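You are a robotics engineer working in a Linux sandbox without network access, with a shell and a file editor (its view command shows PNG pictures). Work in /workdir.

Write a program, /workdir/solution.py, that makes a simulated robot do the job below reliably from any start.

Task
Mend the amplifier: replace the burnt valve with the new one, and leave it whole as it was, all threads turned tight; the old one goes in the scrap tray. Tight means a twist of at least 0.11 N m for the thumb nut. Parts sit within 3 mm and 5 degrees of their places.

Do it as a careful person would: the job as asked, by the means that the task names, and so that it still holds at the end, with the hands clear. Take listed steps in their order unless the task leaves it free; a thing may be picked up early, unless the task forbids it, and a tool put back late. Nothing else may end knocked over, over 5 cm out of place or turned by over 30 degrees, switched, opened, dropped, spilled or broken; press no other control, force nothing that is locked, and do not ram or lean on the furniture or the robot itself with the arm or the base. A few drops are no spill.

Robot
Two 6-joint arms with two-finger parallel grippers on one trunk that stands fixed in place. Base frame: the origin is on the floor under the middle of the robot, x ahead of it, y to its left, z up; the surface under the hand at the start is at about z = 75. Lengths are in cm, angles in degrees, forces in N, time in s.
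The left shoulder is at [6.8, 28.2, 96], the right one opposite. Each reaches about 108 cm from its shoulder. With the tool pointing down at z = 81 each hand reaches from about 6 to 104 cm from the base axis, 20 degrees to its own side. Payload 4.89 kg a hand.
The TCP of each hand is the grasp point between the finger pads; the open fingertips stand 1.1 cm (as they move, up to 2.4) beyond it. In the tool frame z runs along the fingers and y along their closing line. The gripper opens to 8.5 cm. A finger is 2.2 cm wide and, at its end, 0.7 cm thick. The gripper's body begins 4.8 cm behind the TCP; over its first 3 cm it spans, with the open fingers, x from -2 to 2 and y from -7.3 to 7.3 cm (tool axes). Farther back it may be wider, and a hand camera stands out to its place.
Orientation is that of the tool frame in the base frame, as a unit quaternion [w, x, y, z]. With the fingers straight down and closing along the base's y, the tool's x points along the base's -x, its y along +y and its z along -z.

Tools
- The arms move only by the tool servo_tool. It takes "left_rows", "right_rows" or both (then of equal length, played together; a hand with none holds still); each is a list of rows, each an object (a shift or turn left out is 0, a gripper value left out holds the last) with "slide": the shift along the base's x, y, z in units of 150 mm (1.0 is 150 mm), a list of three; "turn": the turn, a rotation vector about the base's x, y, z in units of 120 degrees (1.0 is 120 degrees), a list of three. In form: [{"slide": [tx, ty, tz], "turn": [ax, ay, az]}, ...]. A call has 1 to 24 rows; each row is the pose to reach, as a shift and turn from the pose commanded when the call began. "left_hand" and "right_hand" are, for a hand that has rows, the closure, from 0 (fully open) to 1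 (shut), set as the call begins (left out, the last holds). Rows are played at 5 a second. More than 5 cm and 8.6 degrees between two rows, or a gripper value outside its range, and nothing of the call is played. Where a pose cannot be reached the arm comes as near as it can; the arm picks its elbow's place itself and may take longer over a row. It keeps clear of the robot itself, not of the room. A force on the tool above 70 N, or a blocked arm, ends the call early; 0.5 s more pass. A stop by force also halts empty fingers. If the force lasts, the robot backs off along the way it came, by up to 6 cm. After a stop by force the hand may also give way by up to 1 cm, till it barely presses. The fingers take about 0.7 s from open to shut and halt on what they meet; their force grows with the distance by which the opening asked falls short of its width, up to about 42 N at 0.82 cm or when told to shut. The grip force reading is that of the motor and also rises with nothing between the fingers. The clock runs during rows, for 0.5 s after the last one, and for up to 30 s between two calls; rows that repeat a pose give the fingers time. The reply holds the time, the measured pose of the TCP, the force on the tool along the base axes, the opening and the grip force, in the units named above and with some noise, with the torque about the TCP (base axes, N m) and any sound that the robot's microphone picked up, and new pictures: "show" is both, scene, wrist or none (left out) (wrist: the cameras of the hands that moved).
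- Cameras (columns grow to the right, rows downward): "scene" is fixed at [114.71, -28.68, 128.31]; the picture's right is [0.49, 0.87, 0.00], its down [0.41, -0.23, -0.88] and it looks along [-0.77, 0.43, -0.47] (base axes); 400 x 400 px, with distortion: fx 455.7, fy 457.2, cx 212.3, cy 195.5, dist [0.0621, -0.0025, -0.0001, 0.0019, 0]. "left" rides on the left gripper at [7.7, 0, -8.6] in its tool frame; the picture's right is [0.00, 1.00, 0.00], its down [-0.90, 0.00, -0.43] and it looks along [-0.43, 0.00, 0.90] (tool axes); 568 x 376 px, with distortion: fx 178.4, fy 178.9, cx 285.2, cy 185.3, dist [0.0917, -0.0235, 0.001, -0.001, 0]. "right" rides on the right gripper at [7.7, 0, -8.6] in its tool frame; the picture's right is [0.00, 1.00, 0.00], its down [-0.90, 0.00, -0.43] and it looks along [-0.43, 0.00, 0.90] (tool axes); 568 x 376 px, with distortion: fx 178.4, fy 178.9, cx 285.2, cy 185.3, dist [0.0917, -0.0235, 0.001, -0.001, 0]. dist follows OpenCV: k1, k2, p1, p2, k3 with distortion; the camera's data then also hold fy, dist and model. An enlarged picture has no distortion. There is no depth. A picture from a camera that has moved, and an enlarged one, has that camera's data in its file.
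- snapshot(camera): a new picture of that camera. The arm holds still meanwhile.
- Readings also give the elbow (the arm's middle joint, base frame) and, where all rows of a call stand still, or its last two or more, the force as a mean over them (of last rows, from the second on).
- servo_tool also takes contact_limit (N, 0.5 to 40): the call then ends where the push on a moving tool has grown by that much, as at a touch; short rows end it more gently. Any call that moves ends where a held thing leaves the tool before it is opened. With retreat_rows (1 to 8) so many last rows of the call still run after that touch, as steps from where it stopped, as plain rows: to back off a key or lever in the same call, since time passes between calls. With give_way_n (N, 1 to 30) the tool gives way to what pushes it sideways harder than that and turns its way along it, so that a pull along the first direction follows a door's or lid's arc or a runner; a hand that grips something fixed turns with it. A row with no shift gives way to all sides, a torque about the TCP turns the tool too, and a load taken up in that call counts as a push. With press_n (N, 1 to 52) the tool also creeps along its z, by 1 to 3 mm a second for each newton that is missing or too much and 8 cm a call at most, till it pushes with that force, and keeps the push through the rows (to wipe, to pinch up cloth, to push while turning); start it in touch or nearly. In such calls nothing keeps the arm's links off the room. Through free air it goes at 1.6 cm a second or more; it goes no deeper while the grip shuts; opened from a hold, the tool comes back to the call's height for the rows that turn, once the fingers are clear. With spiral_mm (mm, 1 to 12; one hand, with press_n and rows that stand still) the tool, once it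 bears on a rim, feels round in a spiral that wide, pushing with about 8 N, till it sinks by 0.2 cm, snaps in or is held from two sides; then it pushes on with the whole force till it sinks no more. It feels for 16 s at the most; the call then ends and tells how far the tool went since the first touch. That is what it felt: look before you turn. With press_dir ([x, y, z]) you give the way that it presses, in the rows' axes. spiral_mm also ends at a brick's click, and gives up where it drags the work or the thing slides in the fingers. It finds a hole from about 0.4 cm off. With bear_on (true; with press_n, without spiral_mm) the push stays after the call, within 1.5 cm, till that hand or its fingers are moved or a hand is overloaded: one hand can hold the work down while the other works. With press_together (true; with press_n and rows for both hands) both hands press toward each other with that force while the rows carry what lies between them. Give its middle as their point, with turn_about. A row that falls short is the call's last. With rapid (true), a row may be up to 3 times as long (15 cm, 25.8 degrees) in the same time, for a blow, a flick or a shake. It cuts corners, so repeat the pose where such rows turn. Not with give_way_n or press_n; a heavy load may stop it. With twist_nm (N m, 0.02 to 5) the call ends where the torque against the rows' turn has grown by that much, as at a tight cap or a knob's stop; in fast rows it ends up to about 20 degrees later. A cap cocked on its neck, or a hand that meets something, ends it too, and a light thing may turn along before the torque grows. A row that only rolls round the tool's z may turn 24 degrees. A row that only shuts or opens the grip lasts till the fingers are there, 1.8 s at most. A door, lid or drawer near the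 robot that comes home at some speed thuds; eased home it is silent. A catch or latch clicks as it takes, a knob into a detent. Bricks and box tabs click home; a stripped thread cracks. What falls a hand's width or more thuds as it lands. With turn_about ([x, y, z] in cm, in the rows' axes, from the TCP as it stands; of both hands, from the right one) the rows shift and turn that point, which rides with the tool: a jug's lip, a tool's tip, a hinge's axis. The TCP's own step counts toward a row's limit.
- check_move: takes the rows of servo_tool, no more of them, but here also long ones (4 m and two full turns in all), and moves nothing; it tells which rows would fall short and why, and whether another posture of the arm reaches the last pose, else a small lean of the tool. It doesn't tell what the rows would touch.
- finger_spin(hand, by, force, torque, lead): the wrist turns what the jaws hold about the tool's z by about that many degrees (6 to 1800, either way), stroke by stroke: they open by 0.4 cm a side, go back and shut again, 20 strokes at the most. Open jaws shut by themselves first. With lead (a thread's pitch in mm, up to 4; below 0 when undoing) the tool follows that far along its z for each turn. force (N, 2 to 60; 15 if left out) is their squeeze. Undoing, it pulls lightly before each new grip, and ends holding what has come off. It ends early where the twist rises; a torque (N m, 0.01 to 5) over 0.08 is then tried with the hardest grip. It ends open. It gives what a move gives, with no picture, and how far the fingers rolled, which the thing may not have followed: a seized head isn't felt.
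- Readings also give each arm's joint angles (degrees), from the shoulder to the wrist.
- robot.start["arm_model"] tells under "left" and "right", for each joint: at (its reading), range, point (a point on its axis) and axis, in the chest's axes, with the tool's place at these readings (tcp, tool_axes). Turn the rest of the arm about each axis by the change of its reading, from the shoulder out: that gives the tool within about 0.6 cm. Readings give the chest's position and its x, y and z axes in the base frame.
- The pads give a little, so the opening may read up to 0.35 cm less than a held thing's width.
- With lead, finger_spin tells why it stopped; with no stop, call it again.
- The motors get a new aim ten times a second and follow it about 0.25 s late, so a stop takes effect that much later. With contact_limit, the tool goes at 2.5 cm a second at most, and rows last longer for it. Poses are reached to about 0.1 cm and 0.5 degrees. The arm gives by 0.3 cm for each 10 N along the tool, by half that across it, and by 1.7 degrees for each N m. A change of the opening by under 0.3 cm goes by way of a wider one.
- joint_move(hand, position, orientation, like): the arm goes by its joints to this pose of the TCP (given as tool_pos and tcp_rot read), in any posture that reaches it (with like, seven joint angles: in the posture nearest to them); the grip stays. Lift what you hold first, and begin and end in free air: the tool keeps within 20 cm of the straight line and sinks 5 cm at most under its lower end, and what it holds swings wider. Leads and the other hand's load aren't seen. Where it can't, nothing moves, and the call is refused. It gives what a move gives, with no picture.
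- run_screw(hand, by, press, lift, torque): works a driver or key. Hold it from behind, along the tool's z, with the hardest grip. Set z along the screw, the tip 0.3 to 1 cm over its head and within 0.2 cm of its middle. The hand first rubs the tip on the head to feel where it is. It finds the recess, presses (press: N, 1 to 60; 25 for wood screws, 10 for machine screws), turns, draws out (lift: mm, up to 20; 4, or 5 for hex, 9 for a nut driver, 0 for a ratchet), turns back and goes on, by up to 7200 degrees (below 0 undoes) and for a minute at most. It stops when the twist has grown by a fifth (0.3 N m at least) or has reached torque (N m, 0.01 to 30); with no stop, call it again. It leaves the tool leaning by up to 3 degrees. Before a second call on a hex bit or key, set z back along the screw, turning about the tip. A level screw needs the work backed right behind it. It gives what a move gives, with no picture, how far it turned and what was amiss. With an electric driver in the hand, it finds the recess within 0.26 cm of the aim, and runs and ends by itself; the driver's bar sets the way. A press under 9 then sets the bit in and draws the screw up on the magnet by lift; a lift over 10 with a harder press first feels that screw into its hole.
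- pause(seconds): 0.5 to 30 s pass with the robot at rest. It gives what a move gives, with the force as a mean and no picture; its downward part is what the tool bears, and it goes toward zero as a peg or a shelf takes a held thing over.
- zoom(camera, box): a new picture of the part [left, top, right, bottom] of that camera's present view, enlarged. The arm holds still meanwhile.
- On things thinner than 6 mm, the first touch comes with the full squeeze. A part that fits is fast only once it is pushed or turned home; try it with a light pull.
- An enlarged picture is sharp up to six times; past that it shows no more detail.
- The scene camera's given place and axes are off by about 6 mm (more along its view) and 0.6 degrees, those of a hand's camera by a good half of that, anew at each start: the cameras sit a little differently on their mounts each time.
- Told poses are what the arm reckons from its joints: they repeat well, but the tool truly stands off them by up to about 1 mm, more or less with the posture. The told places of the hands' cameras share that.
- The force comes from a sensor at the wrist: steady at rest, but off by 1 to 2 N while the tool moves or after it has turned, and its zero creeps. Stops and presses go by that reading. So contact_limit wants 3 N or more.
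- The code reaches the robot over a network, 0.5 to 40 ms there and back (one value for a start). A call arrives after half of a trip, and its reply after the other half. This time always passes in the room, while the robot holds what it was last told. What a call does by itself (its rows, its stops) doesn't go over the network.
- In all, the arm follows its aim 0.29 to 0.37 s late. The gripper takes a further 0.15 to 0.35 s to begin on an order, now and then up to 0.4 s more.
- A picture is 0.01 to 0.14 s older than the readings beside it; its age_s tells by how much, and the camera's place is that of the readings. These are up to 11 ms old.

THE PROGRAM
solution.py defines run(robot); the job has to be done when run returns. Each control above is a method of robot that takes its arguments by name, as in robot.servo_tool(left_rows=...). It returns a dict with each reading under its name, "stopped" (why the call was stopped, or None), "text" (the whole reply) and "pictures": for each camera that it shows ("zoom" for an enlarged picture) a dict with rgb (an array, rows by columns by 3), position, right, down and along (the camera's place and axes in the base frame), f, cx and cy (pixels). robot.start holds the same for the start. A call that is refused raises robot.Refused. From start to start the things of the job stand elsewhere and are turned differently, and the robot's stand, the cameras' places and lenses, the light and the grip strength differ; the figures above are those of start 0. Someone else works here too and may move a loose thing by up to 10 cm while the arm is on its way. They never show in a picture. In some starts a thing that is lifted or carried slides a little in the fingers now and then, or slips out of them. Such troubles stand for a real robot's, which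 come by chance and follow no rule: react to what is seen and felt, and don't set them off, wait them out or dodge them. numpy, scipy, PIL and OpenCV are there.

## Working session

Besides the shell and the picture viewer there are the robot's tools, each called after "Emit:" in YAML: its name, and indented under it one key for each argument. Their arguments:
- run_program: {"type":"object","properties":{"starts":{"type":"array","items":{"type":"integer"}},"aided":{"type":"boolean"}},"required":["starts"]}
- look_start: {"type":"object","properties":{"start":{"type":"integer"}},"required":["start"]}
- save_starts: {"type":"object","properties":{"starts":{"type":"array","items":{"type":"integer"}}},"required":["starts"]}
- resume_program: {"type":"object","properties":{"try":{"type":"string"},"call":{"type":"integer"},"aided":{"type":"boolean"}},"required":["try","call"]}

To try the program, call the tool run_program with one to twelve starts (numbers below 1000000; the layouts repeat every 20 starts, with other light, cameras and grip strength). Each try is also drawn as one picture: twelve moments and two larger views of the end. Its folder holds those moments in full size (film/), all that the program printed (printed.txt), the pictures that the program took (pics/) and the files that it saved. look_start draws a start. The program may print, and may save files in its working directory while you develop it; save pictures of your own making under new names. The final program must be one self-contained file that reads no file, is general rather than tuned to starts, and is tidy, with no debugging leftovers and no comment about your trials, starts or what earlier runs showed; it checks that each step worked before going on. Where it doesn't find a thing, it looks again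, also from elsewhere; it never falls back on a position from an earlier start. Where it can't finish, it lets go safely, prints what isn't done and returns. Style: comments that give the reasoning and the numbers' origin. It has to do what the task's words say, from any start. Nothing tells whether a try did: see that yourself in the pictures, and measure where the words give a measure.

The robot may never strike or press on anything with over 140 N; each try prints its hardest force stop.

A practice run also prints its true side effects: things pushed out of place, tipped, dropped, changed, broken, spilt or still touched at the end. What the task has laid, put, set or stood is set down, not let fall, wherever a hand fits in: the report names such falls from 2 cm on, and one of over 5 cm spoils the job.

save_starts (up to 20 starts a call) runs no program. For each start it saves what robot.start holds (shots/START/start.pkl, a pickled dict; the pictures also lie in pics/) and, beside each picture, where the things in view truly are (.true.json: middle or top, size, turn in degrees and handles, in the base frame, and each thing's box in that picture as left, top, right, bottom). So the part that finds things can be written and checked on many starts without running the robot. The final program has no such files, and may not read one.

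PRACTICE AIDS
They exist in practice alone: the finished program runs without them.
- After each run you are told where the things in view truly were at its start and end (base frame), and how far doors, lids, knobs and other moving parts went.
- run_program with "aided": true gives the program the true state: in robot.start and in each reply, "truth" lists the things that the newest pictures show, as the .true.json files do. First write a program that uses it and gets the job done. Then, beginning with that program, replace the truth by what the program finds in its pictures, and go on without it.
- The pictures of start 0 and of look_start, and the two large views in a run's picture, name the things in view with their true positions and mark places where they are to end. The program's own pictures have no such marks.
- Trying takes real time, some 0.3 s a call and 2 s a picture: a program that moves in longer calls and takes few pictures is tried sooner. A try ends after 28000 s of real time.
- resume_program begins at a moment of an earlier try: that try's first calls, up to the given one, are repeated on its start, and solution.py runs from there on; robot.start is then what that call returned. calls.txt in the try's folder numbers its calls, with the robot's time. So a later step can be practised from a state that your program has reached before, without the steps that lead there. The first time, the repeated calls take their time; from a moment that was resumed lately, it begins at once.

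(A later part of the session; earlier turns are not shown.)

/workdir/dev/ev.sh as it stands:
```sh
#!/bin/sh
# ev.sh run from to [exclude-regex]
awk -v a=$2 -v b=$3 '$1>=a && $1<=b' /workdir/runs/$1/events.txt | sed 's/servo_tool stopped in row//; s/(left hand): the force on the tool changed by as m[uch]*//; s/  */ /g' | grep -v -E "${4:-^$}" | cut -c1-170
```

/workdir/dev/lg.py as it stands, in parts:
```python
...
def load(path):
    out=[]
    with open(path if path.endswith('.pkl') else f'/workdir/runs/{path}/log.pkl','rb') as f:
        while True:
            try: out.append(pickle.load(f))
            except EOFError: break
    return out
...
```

Emit:
run_program:
  starts: [5,7,9,10,12,13]
  aided: true

```text
start 5: the program ran to its end; ended at 1421 s after 496 calls; force stops 0; side effects: none; picture: runs/020_start5/film.png
truly, at the start (base frame, cm): valve guard middle [66.0, 13.0, 87.2], turned -90.0 degrees; new valve middle [59.6, 0.6, 77.8], turned 40.0 degrees; power valve middle [66.0, 17.4, 83.1], turned -90.0 degrees; power valve middle [66.0, 8.6, 83.1], turned -90.0 degrees; screening can middle [66.0, 13.0, 82.7], turned -90.0 degrees; thumb nut middle [66.0, 21.5, 88.7], turned -90.0 degrees; thumb nut middle [66.0, 4.5, 88.7], turned -90.0 degrees; burnt valve middle [66.0, 13.0, 82.2], turned -90.0 degrees; scrap top [70.0, -7.0, 75.4], turned -90.0 degrees; scrap tray middle [70.0, -7.0, 76.4], turned -90.0 degrees; amplifier middle [69.0, 13.0, 81.9], turned -90.0 degrees; guitar pick middle [81.9, -6.9, 75.1], turned -90.0 degrees
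truly, at the end (base frame, cm): valve guard middle [66.0, 13.0, 87.2], turned -90.0 degrees; new valve middle [66.0, 13.0, 82.1], turned -12.0 degrees; power valve middle [66.0, 17.4, 83.1], turned -90.0 degrees; power valve middle [66.0, 8.6, 83.1], turned -90.0 degrees; screening can middle [66.0, 13.0, 82.7], turned -90.0 degrees; thumb nut middle [66.0, 21.5, 88.7], turned 21.0 degrees; thumb nut middle [66.0, 4.5, 88.7], turned -117.0 degrees; burnt valve middle [69.7, -7.5, 76.5], turned 91.0 degrees; scrap top [70.0, -7.0, 75.4], turned -90.0 degrees; amplifier middle [69.0, 13.0, 81.9], turned -90.0 degrees; scrap tray middle [70.0, -7.0, 76.4], turned -90.0 degrees; tin lid middle [85.0, 1.0, 77.8], turned -90.0 degrees; pick tin middle [85.0, 1.0, 76.5], turned -90.0 degrees; guitar pick middle [81.9, -6.9, 75.1], turned -90.0 degrees; battery middle [85.0, 15.0, 75.7], turned -104.0 degrees; battery middle [86.0, 18.3, 75.7], turned -82.0 degrees
truly, parts that move: charger switch turns from -12 (shut) to 12 (open) degrees: -12 at the start, -12 to -12 on the way, -12 at the end; second spring contact slides from 0 (shut) to 4 (open) mm: -0 at the start, -0 to -0 on the way, -0 at the end; first spring contact slides from 0 (shut) to 4 (open) mm: -0 at the start, -0 to -0 on the way, -0 at the end; copy button slides from 0 (shut) to 2 (open) mm: -0 at the start, -0 to -0 on the way, -0 at the end; dock switch turns from -12 (shut) to 12 (open) degrees: -12 at the start, -12 to -12 on the way, -12 at the end
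the guard slipped out of the fingers; trying again
The amplifier is mended.

start 7: the program ran to its end; ended at 1673 s after 563 calls; force stops 0; side effects: none; picture: runs/020_start7/film.png
truly, at the start (base frame, cm): valve guard middle [66.0, -2.0, 87.2], turned -90.0 degrees; new valve middle [58.4, -7.2, 77.8], turned -124.0 degrees; power valve middle [66.0, 2.4, 83.1], turned -90.0 degrees; power valve middle [66.0, -6.4, 83.1], turned -90.0 degrees; screening can middle [66.0, -2.0, 82.7], turned -90.0 degrees; thumb nut middle [66.0, 6.5, 88.7], turned -90.0 degrees; thumb nut middle [66.0, -10.5, 88.7], turned -90.0 degrees; burnt valve middle [66.0, -2.0, 82.2], turned -90.0 degrees; scrap top [70.0, -22.0, 75.4], turned -90.0 degrees; valve holder middle [70.0, 15.0, 76.2], turned -90.0 degrees; scrap tray middle [70.0, -22.0, 76.4], turned -90.0 degrees; amplifier middle [69.0, -2.0, 81.9], turned -90.0 degrees
truly, at the end (base frame, cm): valve guard middle [65.9, -2.1, 87.2], turned -90.0 degrees; new valve middle [66.0, -2.0, 82.2], turned 160.0 degrees; power valve middle [65.9, 2.4, 83.1], turned -90.0 degrees; power valve middle [66.0, -6.4, 83.1], turned -90.0 degrees; screening can middle [66.0, -2.0, 82.7], turned -80.0 degrees; thumb nut middle [65.9, 6.5, 88.7], turned -23.0 degrees; thumb nut middle [66.0, -10.5, 88.7], turned -126.0 degrees; burnt valve middle [69.7, -22.0, 76.5], turned -90.0 degrees; scrap top [70.0, -22.0, 75.4], turned -90.0 degrees; amplifier middle [69.0, -2.0, 81.9], turned -90.0 degrees; scrap tray middle [70.0, -22.0, 76.4], turned -90.0 degrees; tin lid middle [85.0, -14.0, 77.8], turned -90.0 degrees; pick tin middle [85.0, -14.0, 76.5], turned -90.0 degrees; guitar pick middle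 [81.9, -21.9, 75.1], turned -90.0 degrees; battery middle [85.0, 0.0, 75.7], turned -104.0 degrees; battery middle [86.0, 3.3, 75.7], turned -82.0 degrees
truly, parts that move: charger switch turns from -12 (shut) to 12 (open) degrees: -12 at the start, -12 to -12 on the way, -12 at the end; second spring contact slides from 0 (shut) to 4 (open) mm: -0 at the start, -0 to -0 on the way, -0 at the end; first spring contact slides from 0 (shut) to 4 (open) mm: -0 at the start, -0 to -0 on the way, -0 at the end; copy button slides from 0 (shut) to 2 (open) mm: -0 at the start, -0 to -0 on the way, -0 at the end; dock switch turns from -12 (shut) to 12 (open) degrees: -12 at the start, -12 to -12 on the way, -12 at the end
the left nut does not come off; trying again
the left nut is not where it was; trying again
The amplifier is mended.

start 9: the program crashed; ended at 234 s after 167 calls; force stops 0; side effects: va nut1 is still touched; picture: runs/020_start9/film.png
truly, at the start (base frame, cm): valve guard middle [66.0, -2.0, 87.2], turned -90.0 degrees; new valve middle [58.1, 8.3, 77.8], turned 4.0 degrees; power valve middle [66.0, 2.4, 83.1], turned -90.0 degrees; power valve middle [66.0, -6.4, 83.1], turned -90.0 degrees; screening can middle [66.0, -2.0, 82.7], turned -90.0 degrees; thumb nut middle [66.0, 6.5, 88.7], turned -90.0 degrees; thumb nut middle [66.0, -10.5, 88.7], turned -90.0 degrees; burnt valve middle [66.0, -2.0, 82.2], turned -90.0 degrees; scrap top [65.9, -19.4, 75.4], turned -22.0 degrees; scrap tray middle [65.9, -19.4, 76.4], turned -22.0 degrees; valve holder middle [70.0, 15.0, 76.2], turned -90.0 degrees; guitar pick middle [81.9, -21.9, 75.1], turned -90.0 degrees; guitar pick middle [86.3, -26.5, 75.1], turned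 -40.0 degrees; marker middle [80.8, 19.8, 75.7], turned -86.0 degrees; drive middle [86.8, 29.0, 80.8], turned -90.0 degrees; tin lid middle [85.0, -14.0, 77.8], turned -90.0 degrees
truly, at the end (base frame, cm): valve guard middle [65.5, -2.1, 87.2], turned -87.0 degrees; new valve middle [58.1, 8.3, 77.8], turned 4.0 degrees; power valve middle [65.3, 2.3, 83.1], turned -87.0 degrees; power valve middle [65.7, -6.5, 83.1], turned -87.0 degrees; screening can middle [65.5, -2.1, 82.7], turned -87.0 degrees; thumb nut middle [65.1, 6.4, 88.7], turned -88.0 degrees; thumb nut middle [65.9, -10.6, 88.7], turned -87.0 degrees; burnt valve middle [65.5, -2.1, 82.2], turned -87.0 degrees; scrap top [65.9, -19.4, 75.4], turned -22.0 degrees; amplifier middle [68.5, -1.9, 81.9], turned -87.0 degrees; scrap tray middle [65.9, -19.4, 76.4], turned -22.0 degrees; tin lid middle [85.0, -14.0, 77.8], turned -90.0 degrees; pick tin middle [85.0, -14.0, 76.5], turned -90.0 degrees; guitar pick middle [81.9, -21.9, 75.1], turned -90.0 degrees; battery middle [85.0, 0.0, 75.7], turned -104.0 degrees; battery middle [86.0, 3.3, 75.7], turned -82.0 degrees
truly, parts that move: charger switch turns from -12 (shut) to 12 (open) degrees: -12 at the start, -12 to -12 on the way, -12 at the end; second spring contact slides from 0 (shut) to 4 (open) mm: -0 at the start, -0 to -0 on the way, -0 at the end; first spring contact slides from 0 (shut) to 4 (open) mm: -0 at the start, -0 to -0 on the way, -0 at the end; copy button slides from 0 (shut) to 2 (open) mm: -0 at the start, -0 to -0 on the way, -0 at the end
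the left nut is stuck; trying again
the left nut is stuck; trying again
the left nut is stuck; trying again
the left nut is stuck; trying again
the left nut is stuck; trying again
the left nut is stuck; trying again
the left nut is stuck; trying again
the left nut is stuck; trying again
Stopped: too many setbacks. Not done: take off the left nut; take off the right nut; take off the guard; take off the can; lay the burnt valve in the tray; plug in the new valve; put the can back; put the guard back; screw the left nut tight; screw the right nut tight; take the hand away.
Traceback (most recent call last):
  File "solution.py", line 1303, in run
    (experiment if 'experiment' in globals() else _run)(_R[0])
    ~~~~~~~~~~~~~~~~~~~~~~~~~~~~~~~~~~~~~~~~~~~~~~~~~~~^^^^^^^
  File "solution.py", line 1316, in experiment
    J.travel(hand, 3.5); J.descend(hand); A.move(hand, within=0.05)
                         ~~~~~~~~~^^^^^^
  File "solution.py", line 889, in descend
    raise Setback('the hand met something on its way down')
<run_path>.Setback: the hand met something on its way down

start 10: the program ran to its end; ended at 1651 s after 583 calls; force stops 0; side effects: none; picture: runs/020_start10/film.png
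truly, at the start (base frame, cm): valve guard middle [71.0, 13.0, 87.2], turned -90.0 degrees; new valve middle [72.2, 36.6, 77.8], turned -133.0 degrees; power valve middle [71.0, 17.4, 83.1], turned -90.0 degrees; power valve middle [71.0, 8.6, 83.1], turned -90.0 degrees; screening can middle [71.0, 13.0, 82.7], turned -90.0 degrees; thumb nut middle [71.0, 21.5, 88.7], turned -90.0 degrees; thumb nut middle [71.0, 4.5, 88.7], turned -90.0 degrees; burnt valve middle [71.0, 13.0, 82.2], turned -90.0 degrees; scrap top [69.2, -4.3, 75.4], turned -17.0 degrees; scrap tray middle [69.2, -4.3, 76.4], turned -17.0 degrees
truly, at the end (base frame, cm): valve guard middle [71.0, 13.0, 87.2], turned -90.0 degrees; new valve middle [71.0, 13.0, 82.2], turned -132.0 degrees; power valve middle [71.0, 17.4, 83.1], turned -90.0 degrees; power valve middle [71.0, 8.6, 83.1], turned -90.0 degrees; screening can middle [71.0, 13.0, 82.7], turned -90.0 degrees; thumb nut middle [71.0, 21.5, 88.7], turned -5.0 degrees; thumb nut middle [71.0, 4.5, 88.7], turned -66.0 degrees; burnt valve middle [69.2, -4.5, 76.5], turned 90.0 degrees; scrap top [69.2, -4.3, 75.4], turned -17.0 degrees; amplifier middle [74.0, 13.0, 81.9], turned -90.0 degrees; scrap tray middle [69.2, -4.3, 76.4], turned -17.0 degrees; tin lid middle [90.0, 1.0, 77.8], turned -90.0 degrees; pick tin middle [90.0, 1.0, 76.5], turned -90.0 degrees; guitar pick middle [86.9, -6.9, 75.1], turned -90.0 degrees; battery middle [90.0, 15.0, 75.7], turned -104.0 degrees; battery middle [91.0, 18.3, 75.7], turned -82.0 degrees
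truly, parts that move: charger switch turns from -12 (shut) to 12 (open) degrees: -12 at the start, -12 to -12 on the way, -12 at the end; second spring contact slides from 0 (shut) to 4 (open) mm: -0 at the start, -0 to -0 on the way, -0 at the end; first spring contact slides from 0 (shut) to 4 (open) mm: -0 at the start, -0 to -0 on the way, -0 at the end; copy button slides from 0 (shut) to 2 (open) mm: -0 at the start, -0 to -0 on the way, -0 at the end; dock switch turns from -12 (shut) to 12 (open) degrees: -12 at the start, -12 to -12 on the way, -12 at the end
the guard slipped out of the fingers; trying again
the left nut is not where it was; trying again
The amplifier is mended.

start 12: the program ran to its end; ended at 1421 s after 492 calls; force stops 0; side effects: none; picture: runs/020_start12/film.png
truly, at the start (base frame, cm): valve guard middle [61.0, 3.0, 87.2], turned -90.0 degrees; new valve middle [74.4, 10.7, 77.8], turned -113.0 degrees; power valve middle [61.0, 7.4, 83.1], turned -90.0 degrees; power valve middle [61.0, -1.4, 83.1], turned -90.0 degrees; screening can middle [61.0, 3.0, 82.7], turned -90.0 degrees; thumb nut middle [61.0, 11.5, 88.7], turned -90.0 degrees; thumb nut middle [61.0, -5.5, 88.7], turned -90.0 degrees; burnt valve middle [61.0, 3.0, 82.2], turned -90.0 degrees; scrap top [65.0, -17.0, 75.4], turned -90.0 degrees; valve holder middle [65.0, 20.0, 76.2], turned -90.0 degrees; amplifier middle [64.0, 3.0, 81.9], turned -90.0 degrees; scrap tray middle [65.0, -17.0, 76.4], turned -90.0 degrees; marker middle [75.8, 24.8, 75.7], turned -86.0 degrees; charger switch middle [80.7, 18.6, 78.0], turned to -12.0 degrees (shut -12.0, open 12.0); drive middle [81.8, 34.0, 80.8], turned -90.0 degrees
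truly, at the end (base frame, cm): valve guard middle [61.0, 2.9, 87.2], turned -90.0 degrees; new valve middle [61.0, 3.0, 82.2], turned -168.0 degrees; power valve middle [61.0, 7.4, 83.1], turned -90.0 degrees; power valve middle [61.0, -1.4, 83.1], turned -90.0 degrees; screening can middle [61.0, 3.0, 82.7], turned -90.0 degrees; thumb nut middle [61.0, 11.5, 88.7], turned -137.0 degrees; thumb nut middle [61.0, -5.5, 88.7], turned -131.0 degrees; burnt valve middle [64.8, -17.7, 76.4], turned 91.0 degrees; scrap top [65.0, -17.0, 75.4], turned -90.0 degrees; amplifier middle [64.0, 3.0, 81.9], turned -90.0 degrees; scrap tray middle [65.0, -17.0, 76.4], turned -90.0 degrees; tin lid middle [80.0, -9.0, 77.8], turned -90.0 degrees; pick tin middle [80.0, -9.0, 76.5], turned -90.0 degrees; guitar pick middle [76.9, -16.9, 75.1], turned -90.0 degrees; battery middle [80.0, 5.0, 75.7], turned -104.0 degrees; battery middle [81.0, 8.3, 75.7], turned -82.0 degrees
truly, parts that move: charger switch turns from -12 (shut) to 12 (open) degrees: -12 at the start, -12 to -12 on the way, -12 at the end; second spring contact slides from 0 (shut) to 4 (open) mm: -0 at the start, -0 to -0 on the way, -0 at the end; first spring contact slides from 0 (shut) to 4 (open) mm: -0 at the start, -0 to -0 on the way, -0 at the end; copy button slides from 0 (shut) to 2 (open) mm: -0 at the start, -0 to -0 on the way, -0 at the end; dock switch turns from -12 (shut) to 12 (open) degrees: -12 at the start, -12 to -12 on the way, -12 at the end
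the left nut slipped out of the fingers; trying again
The amplifier is mended.

start 13: the program ran to its end; ended at 1602 s after 616 calls; force stops 0; side effects: none; picture: runs/020_start13/film.png
truly, at the start (base frame, cm): valve guard middle [66.0, 13.0, 87.2], turned -90.0 degrees; new valve middle [80.0, 21.1, 77.8], turned -67.0 degrees; power valve middle [66.0, 17.4, 83.1], turned -90.0 degrees; power valve middle [66.0, 8.6, 83.1], turned -90.0 degrees; screening can middle [66.0, 13.0, 82.7], turned -90.0 degrees; thumb nut middle [66.0, 21.5, 88.7], turned -90.0 degrees; thumb nut middle [66.0, 4.5, 88.7], turned -90.0 degrees; burnt valve middle [66.0, 13.0, 82.2], turned -90.0 degrees; scrap top [70.0, -7.0, 75.4], turned -90.0 degrees; amplifier middle [69.0, 13.0, 81.9], turned -90.0 degrees; scrap tray middle [70.0, -7.0, 76.4], turned -90.0 degrees
truly, at the end (base frame, cm): valve guard middle [66.0, 13.0, 87.2], turned -90.0 degrees; new valve middle [66.0, 13.0, 82.2], turned -127.0 degrees; power valve middle [66.0, 17.4, 83.1], turned -90.0 degrees; power valve middle [66.0, 8.6, 83.1], turned -90.0 degrees; screening can middle [66.0, 13.0, 82.7], turned -90.0 degrees; thumb nut middle [66.0, 21.5, 88.7], turned 20.0 degrees; thumb nut middle [66.0, 4.5, 88.7], turned -27.0 degrees; burnt valve middle [70.1, -7.8, 76.4], turned 91.0 degrees; scrap top [70.0, -7.0, 75.4], turned -90.0 degrees; amplifier middle [69.0, 13.0, 81.9], turned -90.0 degrees; scrap tray middle [70.0, -7.0, 76.4], turned -90.0 degrees; tin lid middle [85.0, 1.0, 77.8], turned -90.0 degrees; pick tin middle [85.0, 1.0, 76.5], turned -90.0 degrees; guitar pick middle [81.9, -6.9, 75.1], turned -90.0 degrees; battery middle [85.0, 15.0,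 75.7], turned -104.0 degrees; battery middle [86.0, 18.3, 75.7], turned -82.0 degrees
truly, parts that move: charger switch turns from -12 (shut) to 12 (open) degrees: -12 at the start, -12 to -12 on the way, -12 at the end; second spring contact slides from 0 (shut) to 4 (open) mm: -0 at the start, -0 to -0 on the way, -0 at the end; first spring contact slides from 0 (shut) to 4 (open) mm: -0 at the start, -0 to -0 on the way, -0 at the end; copy button slides from 0 (shut) to 2 (open) mm: -0 at the start, -0 to -0 on the way, -0 at the end; dock switch turns from -12 (shut) to 12 (open) degrees: -12 at the start, -12 to -12 on the way, -12 at the end
the right nut slipped out of the fingers; trying again
the right nut slipped out of the fingers; trying again
The amplifier is mended.
```

```bash
cd /workdir; dev/ev.sh 020_start9 0 100 "best|glance|inspect" | cut -c1-150 | head -50; echo; grep -h PROBE runs/020_*/events.txt | cut -c13-200
```

```text
 0 0.0 retire 
 1 3.3 retire 
 11 20.8 scan 0.9s [66.00 -4.00 86.50 y0.0 t0.0] [66.00 -2.00 86.50 y0.0 t0.0]
 11 20.8 calibrate [66.00 -4.00 86.50 y0.0 t0.0]
 24 41.3 = [65.93 -3.16 86.54 y-0.1 t0.0]
 24 41.3 survey 
 48 74.4 find scrap tray 
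 48 74.4 scan 0.8s [65.93 -19.16 75.04 y-20.0 t0.0] [65.43 -21.16 75.04 y-30.0 t0.0] [84.43 -12.16 75.04 y-60.0 t0.0] [83.93 -15.66 75.04 y80.0 t0.0]
 56 88.6 fit [65.87 -19.20 75.05 y-20.0 t0.8] 0.69
 56 88.6 fit [65.82 -19.34 75.06 y-22.0 t0.2] 0.82
 56 88.6 fit [65.82 -19.35 75.05 y-22.0 t0.0] 0.82
 56 88.6 = True [65.82 -19.35 75.05 y-22.0 t0.0] ERR scrap tray [-0.08 0.05 0.05] tilt 0.0/0
 56 88.6 find new valve 
 56 88.6 scan 1.1s [57.93 8.44 75.04 y0.0 t0.0] [69.63 15.04 75.04 y0.0 t0.0] [69.93 14.74 75.04 y0.0 t0.0] [83.43 0.34 75.04 y0.0 t0.0]
 64 102.1 fit [58.06 8.31 75.02 y3.5 t0.7] 0.77
 64 102.1 fit [58.04 8.33 75.07 y-0.8 t0.1] 0.79
 64 102.1 fit [58.05 8.32 75.07 y-0.8 t0.0] 0.79
 64 102.1 = True [58.05 8.32 75.07 y-0.8 t0.0] ERR new valve [-0.05 0.02 0.12] tilt 0.0/0
 64 102.1 take left nut
 64 102.1 = [65.96 5.34 90.64 y179.9 t180.0]
 68 108.4 fit [65.93 6.54 88.04 y-0.1 t0.0] 0.69
 68 108.4 = [65.93 6.54 88.04 y-0.1 t0.0] ERR left nut [-0.07 0.04 0.08] tilt 0.0/0
 71 111.4 fit [65.96 6.54 88.04 y-0.1 t0.0] 0.72
 71 111.4 = [65.96 6.54 88.04 y-0.1 t0.0] ERR left nut [-0.04 0.04 0.08] tilt 0.0/0
 74 115.8 ! 3 [] pos [65.89, 6.51, 90.61] F [-2.5, -0.7, 0.4] T 0.0 w 2.21
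 75 117.0 take RAISED the left nut is stuck
 75 117.0 withdraw 
 77 119.8 take left nut
 77 119.8 = [65.85 6.51 90.63 y89.9 t180.0]
 81 124.8 fit [65.86 6.54 88.03 y-0.1 t0.2] 0.64
 81 124.8 = [65.86 6.54 88.03 y-0.1 t0.2] ERR left nut [-0.04 0.04 0.07] tilt 0.2/0
 84 127.8 fit [65.88 6.51 88.03 y-0.1 t0.2] 0.67
 84 127.8 = [65.88 6.51 88.03 y-0.1 t0.2] ERR left nut [-0.02 0.01 0.07] tilt 0.2/0
 87 132.2 ! 3 [] pos [65.77, 6.51, 90.7] F [-3.5, -0.9, 0.0] T -0.01 w 2.21
 88 133.5 take RAISED the left nut is stuck
 88 133.5 withdraw 
 90 136.2 take left nut
 90 136.2 = [65.76 6.50 90.63 y89.9 t180.0]
 93 138.3 fit [65.74 6.48 88.03 y-0.1 t0.5] 0.63
 93 138.3 = [65.74 6.48 88.03 y-0.1 t0.5] ERR left nut [-0.05 -0.01 0.07] tilt 0.5/0
 96 141.3 fit [65.68 6.48 88.03 y-0.1 t0.5] 0.65
 96 141.3 = [65.68 6.48 88.03 y-0.1 t0.5] ERR left nut [-0.12 -0.01 0.07] tilt 0.5/0
 99 145.8 ! 3 [] pos [65.62, 6.45, 90.71] F [-1.4, 0.1, -0.1] T -0.01 w 2.21
 100 147.0 take RAISED the left nut is stuck
 100 147.0 withdraw 

PROBE [10.0, (-0.02, 9.0), (-0.03, 9.0), (-0.11, 8.0), (-0.1, 7.0), (-0.05, 6.0), (-0.16, 2.0), (-0.14, -2.0), (-0.25, -5.0)]
PROBE [-62.0, (-0.12, -63.0), (-0.13, -63.0), (-0.25, -63.0), (-0.22, -64.0), (-0.15, -64.0), (-0.21, -65.0), (-0.04, -65.0), (-0.12, -66.0)]
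PROBE [-136.0, (-0.02, -136.0), (0.01, -136.0), (0.05, -136.0), (0.0, -136.0), (-0.03, -136.0), (0.03, -136.0), (-0.02, -136.0), (-0.14, -137.0)]
PROBE [-129.0, (-0.1, -130.0), (-0.12, -130.0), (-0.05, -130.0), (-0.1, -131.0), (-0.1, -131.0), (-0.03, -131.0), (-0.03, -131.0), (0.02, -131.0)]
PROBE [21.0, (-0.13, 21.0), (-0.05, 21.0), (-0.08, 20.0), (-0.01, 20.0), (0.01, 20.0), (0.03, 20.0), (0.06, 20.0), (-0.08, 20.0)]
PROBE [-26.0, (-0.01, -26.0), (-0.05, -26.0), (-0.14, -26.0), (0.0, -27.0), (-0.06, -27.0), (-0.06, -27.0), (0.04, -27.0), (0.03, -27.0)]
PROBE [22.0, (-0.04, 21.0), (0.02, 21.0), (0.01, 21.0), (0.0, 21.0), (0.06, 21.0), (0.04, 21.0), (0.08, 21.0), (-0.12, 21.0)]
PROBE [-116.0, (-0.07, -116.0), (-0.03, -116.0), (-0.01, -117.0), (-0.03, -117.0), (-0.04, -117.0), (-0.03, -117.0), (0.03, -117.0), (-0.08, -117.0)]
PROBE [-22.0, (-0.05, -22.0), (-0.04, -22.0), (-0.06, -22.0), (0.02, -22.0), (-0.08, -23.0), (0.03, -23.0), (0.09, -23.0), (-0.02, -23.0)]
PROBE [-125.0, (-0.08, -125.0), (-0.01, -125.0), (-0.08, -126.0), (-0.07, -126.0), (-0.05, -126.0), (0.0, -126.0), (0.04, -126.0), (-0.03, -126.0)]
```

```bash
cd /workdir && dev/ev.sh 020_start7 60 140 "best|glance|inspect|fit" | cut -c1-150 | head -50
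```

```text
 64 98.4 = True [58.53 -7.20 75.02 y0.4 t0.0] ERR new valve [0.13 0. 0.07] tilt 0.0/0
 64 98.4 take left nut
 64 98.4 = [66.13 6.52 90.63 y179.9 t180.0]
 68 105.1 = [66.15 6.54 88.03 y-0.1 t0.0] ERR left nut [0.15 0.04 0.07] tilt 0.0/0
 71 108.0 = [66.16 6.47 88.03 y-0.1 t0.0] ERR left nut [ 0.16 -0.03 0.07] tilt 0.0/0
 72 108.9 unscrew left nut
 73 176.7 ! finger_spin [] pos [66.1, 6.58, 90.88] F [-2.7, -2.2, 0.2] T 0.11 w 3.27
 74 238.5 ! finger_spin [] pos [66.06, 6.54, 91.06] F [-3.0, -2.6, 0.2] T 0.14 w 3.27
 75 301.4 ! finger_spin [] pos [66.07, 6.56, 91.33] F [-2.8, -2.4, 0.6] T 0.12 w 3.38
 76 364.3 ! finger_spin [] pos [66.06, 6.54, 91.43] F [1.0, 1.4, -0.3] T -0.07 w 3.34
 77 426.6 ! finger_spin [] pos [66.01, 6.58, 91.56] F [-3.0, -2.7, 0.3] T 0.12 w 3.23
 77 426.6 unscrew RAISED the left nut does not come off
 77 426.6 take RAISED the left nut does not come off
 77 426.6 withdraw 
 87 439.3 = True [66.10 -1.98 75.03 y0.1 t0.0] ERR amplifier [0.1 0.02 0.08] tilt 0.0/0
 87 439.3 find left nut
 95 450.4 scan 0.7s [66.09 6.52 88.83 y0.0 t0.0] [68.95 4.72 80.25 y0.0 t90.0] [69.25 -2.18 80.25 y0.0 t90.0] [68.95 -3.98 80.25 y0.0 t90.0]
 103 460.5 = True [66.10 6.55 88.57 y-9.1 t0.0] ERR left nut [0.1 0.05 0.11] tilt 0.0/0
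 103 460.5 take left nut
 103 460.5 = [66.10 6.55 91.17 y80.9 t180.0]
 106 464.3 = [66.04 6.52 88.57 y-9.1 t0.0] ERR left nut [0.04 0.02 0.11] tilt 0.0/0
 109 467.2 = [66.05 6.53 88.57 y-9.1 t0.0] ERR left nut [0.05 0.03 0.11] tilt 0.0/0
 110 468.1 unscrew left nut
 111 508.1 ! finger_spin it has come off its thread and is still held [] pos [66.09, 6.55, 91.73] F [-4.9, -5.4, 0.1] T 0.21 w 2.17
 113 510.5 check_hold 
 114 510.5 = held [0.01 -0.04 2.68 y-40.3 t179.6] slant -0.4 ERR left nut [0.15 0.05 0.1 ] tilt 0.1/0
 114 510.5 park left nut
 114 510.5 = [61.10 18.06 77.70 y165.0 t179.6]
 114 510.5 set_down [61.10 18.06 77.70 y165.0 t179.6]
 119 526.3 ! 13 [] pos [61.15, 18.06, 77.74] F [0.4, -0.4, 0.0] T 0.0 w 2.17
 121 530.1 take right nut
 121 530.1 = [66.10 -10.48 90.63 y-179.9 t180.0]
 124 534.3 = [66.16 -10.51 88.03 y0.1 t0.0] ERR right nut [ 0.16 -0.01 0.07] tilt 0.0/0
 127 537.2 = [66.15 -10.51 88.03 y0.1 t0.0] ERR right nut [ 0.15 -0.01 0.07] tilt 0.0/0
 128 538.1 unscrew right nut
 129 605.1 ! finger_spin [] pos [66.11, -10.44, 90.77] F [-2.8, -2.6, 0.5] T 0.1 w 3.31
 130 668.4 ! finger_spin [] pos [66.15, -10.51, 90.99] F [-2.5, -2.5, 0.2] T 0.1 w 3.27
 131 728.5 ! finger_spin it has come off its thread and is still held [] pos [66.12, -10.41, 91.62] F [-2.5, -3.0, -0.9] T 0.1 w 2.2
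 133 731.0 check_hold 
 134 731.0 = held [0.11 -0.03 2.44 y-60.5 t179.6] slant -0.2 ERR right nut [0.18 0. 0.24] tilt 0.2/0
 134 731.0 park right nut
 134 731.0 = [67.20 24.04 77.47 y-180.0 t179.8]
 134 731.0 set_down [67.20 24.04 77.47 y-180.0 t179.8]
 139 748.1 ! 11 [] pos [67.14, 24.06, 77.67] F [0.7, -0.3, 0.0] T 0.0 w 2.2
```

```bash
cd /workdir && cat > dev/t16.py <<'E'
import sys; sys.path.insert(0,'/workdir/dev')
from lg import *
L=load(sys.argv[1]); a,b=int(sys.argv[2]),int(sys.argv[3])
for i,(n,t,k,d) in enumerate(L):
    if a<=i<=b:
        if n=='zoom':
            print(i,'zoom',[(x['centre'],x['yaw']) for x in d.get('truth',[]) if x['name']=='thumb nut']); continue
        r=k.get('left_rows',[{}])[-1]
        print(i,n[:6],d['clock'],'turn',round(r.get('turn',[0,0,0])[2]*120,1),'h',k.get('left_hand'),'j7',d['left_joint angles'][6],d['left_tool_pos'],'F',d['left_wrist_force'],'T',d['left_ft_torque'],'w',d['left_width'],'g',d['left_gripper_force'],(d['stopped'] or '')[:60],[l for l in d['text'].split('\n') if 'roll' in l or 'heard' in l])
E
grep -E "tighten|PROBE" runs/020_start10/events.txt | cut -c1-40; python dev/t16.py 020_start7 72 77
```

```text
 421 1128.3  tighten left nut
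 489 1383.1  tighten right nut
 546 1614.9 PROBE [10.0, (-0.02, 9.0), (
 581 1648.1 PROBE [-62.0, (-0.12, -63.0)
72 servo_ 108.9 turn 0.0 h None j7 19.2 [66.13, 6.53, 90.68] F [0.0, 0.2, -0.2] T [-0.03, -0.01, 0.0] w 3.57 g 0.0  []
73 finger 176.7 turn 0 h None j7 149.2 [66.1, 6.58, 90.88] F [-2.7, -2.2, 0.2] T [0.29, -0.41, 0.11] w 3.27 g 0.1  ['fingers rolled: -850.0']
74 finger 238.5 turn 0 h None j7 149.0 [66.06, 6.54, 91.06] F [-3.0, -2.6, 0.2] T [0.35, -0.44, 0.14] w 3.27 g 0.0  ['fingers rolled: -720.0']
75 finger 301.4 turn 0 h None j7 149.0 [66.07, 6.56, 91.33] F [-2.8, -2.4, 0.6] T [0.32, -0.41, 0.12] w 3.38 g 0.1  ['fingers rolled: -720.0']
76 finger 364.3 turn 0 h None j7 -36.6 [66.06, 6.54, 91.43] F [1.0, 1.4, -0.3] T [-0.19, 0.17, -0.07] w 3.34 g 0.1  ['fingers rolled: -295.0']
77 finger 426.6 turn 0 h None j7 152.3 [66.01, 6.58, 91.56] F [-3.0, -2.7, 0.3] T [0.35, -0.45, 0.12] w 3.23 g 0.1  ['fingers rolled: -731.0']
```

```bash
cd /workdir && python dev/t16.py 020_start10 419 432 | cut -c1-230; python dev/t16.py 020_start10 517 546 | cut -c1-170;  python dev/t16.py 020_start10 554 581 | cut -c1-170 | head -16
```

```text
419 servo_ 1125.7 turn -300.0 h None j7 -159.2 [70.92, 21.53, 91.19] F [-1.6, 18.4, 5.9] T [-3.05, 0.1, -0.1] w 2.13 g 41.9  []
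420 servo_ 1127.1 turn 0.0 h None j7 -159.4 [70.92, 21.53, 91.19] F [-2.1, -2.1, -0.2] T [0.05, 0.01, 0.02] w 2.13 g 42.5 stopped in row 4 (left hand): the force on the tool changed  []
421 servo_ 1128.3 turn 0.0 h 0.5835294117647059 j7 -159.1 [71.05, 21.7, 91.17] F [0.1, 0.2, -0.3] T [-0.04, 0.0, 0.01] w 3.56 g 0.1  []
422 servo_ 1132.5 turn 79.5 h None j7 -79.5 [71.11, 21.74, 91.06] F [0.0, -3.1, -0.7] T [0.47, 0.05, 0.03] w 3.56 g 0.0  []
423 servo_ 1136.5 turn 79.5 h None j7 0.0 [71.21, 21.75, 90.86] F [-1.3, -10.0, -2.3] T [1.51, -0.03, 0.07] w 3.56 g 0.1  []
424 servo_ 1137.8 turn -0.3 h None j7 -0.3 [71.16, 21.66, 90.96] F [-1.3, -10.4, -2.4] T [1.56, -0.04, 0.09] w 3.56 g 0.1  []
425 servo_ 1139.1 turn 0.3 h None j7 0.1 [71.12, 21.56, 90.85] F [-0.9, -9.8, -2.9] T [1.48, 0.02, 0.08] w 3.56 g 0.0  []
426 finger 1205.7 turn 0 h None j7 -149.1 [71.04, 21.57, 90.78] F [0.1, 0.3, 0.0] T [-0.04, 0.02, -0.01] w 3.28 g 0.0  ['fingers rolled: 1050.0']
427 servo_ 1209.6 turn 74.5 h None j7 -74.4 [71.01, 21.58, 90.81] F [-0.5, -3.5, -0.5] T [0.54, -0.01, 0.03] w 3.28 g 0.1  []
428 servo_ 1213.5 turn 74.5 h None j7 -0.3 [71.05, 21.6, 90.89] F [-1.0, -10.0, -2.7] T [1.52, 0.01, 0.08] w 3.28 g 0.0  []
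429 servo_ 1214.8 turn 0.2 h None j7 0.1 [71.16, 21.62, 90.86] F [-0.8, -10.0, -2.6] T [1.52, 0.04, 0.08] w 3.28 g 0.0  []
430 finger 1276.6 turn 0 h None j7 -57.3 [71.05, 21.61, 90.6] F [0.0, -5.2, -1.2] T [0.77, 0.08, 0.04] w 3.33 g 0.1 the twist at the wrist rose to the torque asked for ['fingers rolled: 812.0']
431 servo_ 1279.9 turn 56.9 h None j7 -0.2 [71.1, 21.61, 90.64] F [-1.2, -10.4, -2.1] T [1.57, -0.02, 0.07] w 3.35 g 0.1  []
432 servo_ 1281.2 turn 0.0 h 1.0 j7 -0.2 [71.1, 21.58, 90.65] F [-1.4, -11.8, -2.5] T [1.34, -0.05, 0.09] w 2.16 g 43.3  []
517 servo_ 1590.8 turn -6.1 h 0.5882352941176471 j7 0.2 [71.04, 21.66, 93.53] F [-0.1, -1.4, -0.6] T [0.21, 0.02, 0.01] w 3.56 g 0.0  []
518 servo_ 1592.7 turn 0.0 h None j7 0.2 [71.03, 21.63, 90.63] F [0.0, -0.3, 0.3] T [0.05, 0.02, 0.0] w 3.56 g 0.0  []
519 servo_ 1594.0 turn 0.0 h None j7 0.2 [71.03, 21.63, 90.64] F [-0.1, -0.2, -0.2] T [0.01, 0.01, 0.0] w 3.56 g 0.2  []
520 pause 1595.0 turn 0 h None j7 0.2 [71.03, 21.63, 90.64] F [0.3, -0.2, 0.1] T [0.03, 0.06, 0.0] w 3.56 g 0.1  []
521 zoom [([71.0, 21.5, 88.7], 10.0), ([71.0, 4.5, 88.7], -62.0)]
522 servo_ 1596.3 turn 0.0 h 1.0 j7 0.3 [71.02, 21.59, 90.65] F [0.1, -2.6, 0.0] T [-0.18, 0.05, 0.03] w 2.13 g 44.0  []
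523 servo_ 1597.6 turn -1.0 h None j7 -0.5 [71.02, 21.59, 90.64] F [0.5, -1.2, 0.3] T [-0.14, 0.03, 0.15] w 2.13 g 43.9  []
524 pause 1598.6 turn 0 h None j7 -0.6 [71.02, 21.59, 90.64] F [0.5, -1.1, -0.3] T [0.27, -0.03, 0.02] w 2.13 g 43.4  []
525 zoom [([71.0, 21.5, 88.7], 9.0), ([71.0, 4.5, 88.7], -62.0)]
526 servo_ 1599.9 turn -1.0 h None j7 -1.4 [71.02, 21.59, 90.64] F [-0.4, 0.5, 0.9] T [-0.15, 0.1, 0.16] w 2.13 g 44.0  []
527 pause 1600.9 turn 0 h None j7 -1.5 [71.02, 21.59, 90.64] F [0.4, -0.9, 0.1] T [0.26, -0.03, 0.03] w 2.13 g 43.9  []
528 zoom [([71.0, 21.5, 88.7], 9.0), ([71.0, 4.5, 88.7], -62.0)]
529 servo_ 1602.2 turn -1.0 h None j7 -2.3 [71.02, 21.59, 90.63] F [-0.1, 0.8, 0.6] T [-0.16, 0.12, 0.24] w 2.13 g 43.8  []
530 pause 1603.2 turn 0 h None j7 -2.5 [71.02, 21.59, 90.63] F [-0.8, 0.2, 1.0] T [-0.22, 0.05, 0.11] w 2.13 g 43.6  []
531 zoom [([71.0, 21.5, 88.7], 8.0), ([71.0, 4.5, 88.7], -62.0)]
532 servo_ 1604.6 turn -1.0 h None j7 -3.2 [71.02, 21.59, 90.63] F [0.3, -1.0, 0.5] T [0.24, -0.02, 0.09] w 2.13 g 44.2  []
533 pause 1605.6 turn 0 h None j7 -3.3 [71.02, 21.59, 90.62] F [0.2, 1.2, -0.3] T [0.1, 0.07, 0.1] w 2.13 g 44.1  []
534 zoom [([71.0, 21.5, 88.7], 7.0), ([71.0, 4.5, 88.7], -62.0)]
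535 servo_ 1606.9 turn -1.0 h None j7 -4.4 [71.02, 21.59, 90.62] F [-0.4, -1.3, 0.4] T [0.15, -0.01, 0.19] w 2.13 g 43.7  []
536 pause 1607.9 turn 0 h None j7 -4.5 [71.02, 21.59, 90.62] F [1.0, -0.9, -0.2] T [0.26, -0.01, 0.05] w 2.13 g 44.3  []
537 zoom [([71.0, 21.5, 88.7], 6.0), ([71.0, 4.5, 88.7], -62.0)]
538 servo_ 1609.2 turn -5.0 h None j7 -9.2 [71.02, 21.59, 90.62] F [-0.2, 0.8, 0.2] T [-0.35, 0.03, 0.22] w 2.13 g 43.2  []
539 pause 1610.2 turn 0 h None j7 -9.4 [71.02, 21.59, 90.62] F [-0.6, 1.5, 1.0] T [-0.37, 0.13, 0.16] w 2.16 g 44.1  []
540 zoom [([71.0, 21.5, 88.7], 2.0), ([71.0, 4.5, 88.7], -62.0)]
541 servo_ 1611.5 turn -5.0 h None j7 -13.9 [71.02, 21.59, 90.62] F [0.3, 1.6, 0.8] T [-0.31, 0.13, 0.38] w 2.16 g 43.7  []
542 pause 1612.5 turn 0 h None j7 -14.2 [71.01, 21.59, 90.61] F [1.1, 1.0, 0.4] T [0.05, -0.08, 0.14] w 2.16 g 44.4  []
543 zoom [([71.0, 21.5, 88.7], -2.0), ([71.0, 4.5, 88.7], -62.0)]
544 servo_ 1613.8 turn -5.0 h None j7 -19.0 [71.02, 21.6, 90.61] F [0.5, 1.5, 0.6] T [-0.07, -0.07, 0.31] w 2.16 g 44.0  []
545 pause 1614.9 turn 0 h None j7 -19.3 [71.01, 21.6, 90.61] F [1.6, 2.2, 0.1] T [-0.17, 0.06, 0.25] w 2.16 g 44.0  []
546 zoom [([71.0, 21.5, 88.7], -5.0), ([71.0, 4.5, 88.7], -62.0)]
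554 servo_ 1627.2 turn 0.1 h None j7 0.2 [71.08, 4.61, 90.63] F [-0.6, -1.1, 0.1] T [0.16, -0.08, 0.0] w 3.56 g 0.0  []
555 pause 1628.2 turn 0 h None j7 0.2 [71.08, 4.61, 90.62] F [-0.4, -0.9, 0.2] T [0.14, -0.06, 0.0] w 3.56 g 0.1  []
556 zoom [([71.0, 21.5, 88.7], -5.0), ([71.0, 4.5, 88.7], -62.0)]
557 servo_ 1629.6 turn 0.0 h 1.0 j7 0.2 [71.06, 4.6, 90.62] F [-0.9, -0.1, 0.9] T [0.26, -0.07, 0.02] w 2.13 g 43.3  []
558 servo_ 1630.8 turn -1.0 h None j7 -0.3 [71.06, 4.6, 90.61] F [-0.4, -0.7, 0.3] T [-0.13, 0.06, 0.23] w 2.16 g 43.6  []
559 pause 1631.9 turn 0 h None j7 -0.5 [71.06, 4.6, 90.61] F [-0.1, -0.7, 0.5] T [0.35, -0.18, 0.12] w 2.16 g 43.5  []
560 zoom [([71.0, 21.5, 88.7], -5.0), ([71.0, 4.5, 88.7], -63.0)]
561 servo_ 1633.2 turn -1.0 h None j7 -1.1 [71.06, 4.6, 90.61] F [-0.9, 0.3, 0.4] T [0.25, -0.16, 0.28] w 2.16 g 43.7  []
562 pause 1634.2 turn 0 h None j7 -1.4 [71.06, 4.6, 90.61] F [-0.7, -1.2, 0.8] T [0.12, -0.15, 0.13] w 2.16 g 44.5  []
563 zoom [([71.0, 21.5, 88.7], -5.0), ([71.0, 4.5, 88.7], -63.0)]
564 servo_ 1635.5 turn -1.0 h None j7 -2.3 [71.06, 4.6, 90.61] F [-0.4, -1.6, 1.0] T [0.13, -0.13, 0.34] w 2.16 g 44.2  []
565 pause 1636.5 turn 0 h None j7 -2.6 [71.06, 4.6, 90.61] F [-0.7, 0.1, 1.1] T [-0.1, 0.04, 0.25] w 2.16 g 43.7  []
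566 zoom [([71.0, 21.5, 88.7], -5.0), ([71.0, 4.5, 88.7], -63.0)]
567 servo_ 1637.8 turn -1.0 h None j7 -3.1 [71.06, 4.6, 90.61] F [0.1, 0.2, 0.3] T [0.23, -0.15, 0.28] w 2.16 g 43.2  []
568 pause 1638.8 turn 0 h None j7 -3.3 [71.06, 4.6, 90.61] F [-1.2, 0.0, 1.5] T [-0.22, 0.09, 0.22] w 2.16 g 43.4  []
569 zoom [([71.0, 21.5, 88.7], -5.0), ([71.0, 4.5, 88.7], -64.0)]
```

```bash
cd /workdir && cat > dev/t17.py <<'E'
import sys; sys.path.insert(0,'/workdir/dev')
from lg import *
for run in sys.argv[1:]:
    L=load(run); row=[]; on=False
    for i,(n,t,k,d) in enumerate(L):
        if n=='servo_tool' and k.get('left_hand')==1.0:
            on=True; row=[f"{run} {i} {t[-16:]} g={d['left_gripper_force']} z0={prev} grip {d['left_ft_torque'][2]}:"]
        elif on and n=='servo_tool':
            if 'left_hand' in k: on=False; print(*row,'open',d['left_ft_torque'][2],'j7',d['left_joint angles'][6])
            else: row.append(f"{d['left_ft_torque'][2]}"+(f" STOP {d['stopped'][11:18]} j7 {d['left_joint angles'][6]}" if d['stopped'] else ''))
        if 'left_ft_torque' in d: prev=d['left_ft_torque'][2]
E
python dev/t17.py 020_start5 020_start7 020_start10 020_start12 020_start13; python - <<'E'
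import sys; sys.path.insert(0,'/workdir/dev')
from lg import *
L=load('020_start10'); print(L[433][3]['text'][:1500]); print(L[430][3]['text'][:300])
E
```

```text
020_start5 369 tighten:left nut g=28.0 z0=-0.02 grip -0.03: -0.15 STOP row 9 ( j7 -16.9 open 0.02 j7 -16.4
020_start5 415 ighten:right nut g=27.6 z0=-0.05 grip -0.12: -0.11 STOP row 3 ( j7 0.0 open 0.0 j7 0.5
020_start5 438  g=27.8 z0=0.02 grip -0.02: 0.05 0.07 0.06 0.09 0.11 0.05 0.04 0.19 open 0.02 j7 -20.1
020_start5 470  g=27.9 z0=0.01 grip 0.0: 0.13 0.15 0.12 0.14 0.17 0.08 0.06 0.12 open 0.03 j7 -20.0
020_start7 433 tighten:left nut g=31.5 z0=0.12 grip 0.1: -0.17 STOP row 3 ( j7 -0.5 open -0.01 j7 -0.4
020_start7 481 ighten:right nut g=31.7 z0=0.09 grip 0.09: -0.18 STOP row 3 ( j7 -0.9 open 0.0 j7 -0.9
020_start7 505  g=31.6 z0=0.01 grip -0.05: 0.14 0.17 0.16 0.07 0.11 -0.01 0.01 0.15 open -0.03 j7 -20.2
020_start7 537  g=32.0 z0=0.0 grip 0.04: 0.19 0.09 0.09 0.2 0.13 0.08 -0.05 0.11 open -0.03 j7 -20.2
020_start10 432 tighten:left nut g=43.3 z0=0.07 grip 0.09: -0.18 STOP row 4 ( j7 -1.4 open 0.01 j7 -0.9
020_start10 502 ighten:right nut g=44.4 z0=0.08 grip 0.09: -0.15 STOP row 3 ( j7 -0.4 open 0.0 j7 0.1
020_start10 522  g=44.0 z0=0.0 grip 0.03: 0.15 0.16 0.24 0.09 0.19 0.22 0.38 0.31 open -0.01 j7 -19.8
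020_start10 557  g=43.3 z0=0.0 grip 0.02: 0.23 0.28 0.34 0.28 0.39 0.21 0.28 0.15 open -0.02 j7 -19.7
020_start12 368 tighten:left nut g=24.4 z0=0.05 grip 0.06: -0.1 STOP row 10  j7 -16.6 open -0.01 j7 -16.5
020_start12 414 ighten:right nut g=24.7 z0=0.04 grip 0.05: -0.09 STOP row 4 ( j7 -0.8 open -0.01 j7 -0.8
020_start12 434  g=24.6 z0=0.01 grip 0.03: 0.06 0.13 0.04 0.06 0.08 -0.02 0.14 0.27 open 0.0 j7 -19.7
020_start12 466  g=24.4 z0=0.02 grip 0.02: 0.14 0.18 0.14 0.21 0.21 0.11 0.12 0.04 open 0.0 j7 -19.7
020_start13 333 tighten:left nut g=28.0 z0=-0.07 grip -0.01: -0.17 STOP row 10  j7 -18.4 open 0.0 j7 -17.9
020_start13 538 ighten:right nut g=27.5 z0=-0.08 grip -0.11: -0.16 STOP row 3 ( j7 -0.5 open 0.01 j7 -0.5
020_start13 558  g=27.9 z0=-0.01 grip -0.01: 0.09 0.11 0.15 0.08 0.04 0.05 -0.01 0.19 open 0.02 j7 -19.8
020_start13 590  g=27.4 z0=0.01 grip 0.01: 0.19 0.19 0.09 0.1 0.05 0.15 0.06 0.11 open 0.0 j7 -19.7
clock: 1282.4
left_tool_pos: [71.1, 21.58, 90.65]
left_tcp_rot: [0.0, 0.064, 0.998, -0.003]
left_wrist_force: [0.0, 0.1, 0.0]
left_ft_torque: [-0.03, 0.0, -0.18]
left_width: 2.16
left_gripper_force: 43.7
left_joint angles: [6.0, 31.0, 0.0, 85.7, 116.7, 89.7, -1.4]
left_elbow: [27.69, 39.02, 132.4]
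right_tool_pos: [40.01, -36.02, 110.0]
right_tcp_rot: [0.0, 0.0, 1.0, 0.001]
right_wrist_force: [-0.6, 0.1, -0.1]
right_ft_torque: [-0.02, -0.08, 0.0]
right_width: 8.53
right_gripper_force: 0.0
right_joint angles: [-12.9, -24.1, 0.0, 115.0, 90.8, 90.0, -12.9]
right_elbow: [-10.79, -37.39, 134.8]
left joints allow a turn about the tool's z of: [170.0, -170.0]
chest position: [-0.01, -0.01, 96.01]
chest axes: [[1.0, 0.0, 0.0], [0.0, 1.0, 0.0], [0.0, 0.0, 1.0]]
stopped in row 4 (left hand): the torque grew by the amount asked; the commanded pose is now the measured one
clock: 1276.6
left_tool_pos: [71.05, 21.61, 90.6]
left_tcp_rot: [0.002, 0.523, 0.852, -0.004]
left_wrist_force: [0.0, -5.2, -1.2]
left_mean force: [-0.3, -5.0, -1.26]
left_ft_torque: [0.77, 0.08, 0.04]
left_width: 3.33
left_gripper_force: 0.1
left_joint angles: [5.9, 30.9, 0.0, 85.9, 116.8, 89.5, -5
```

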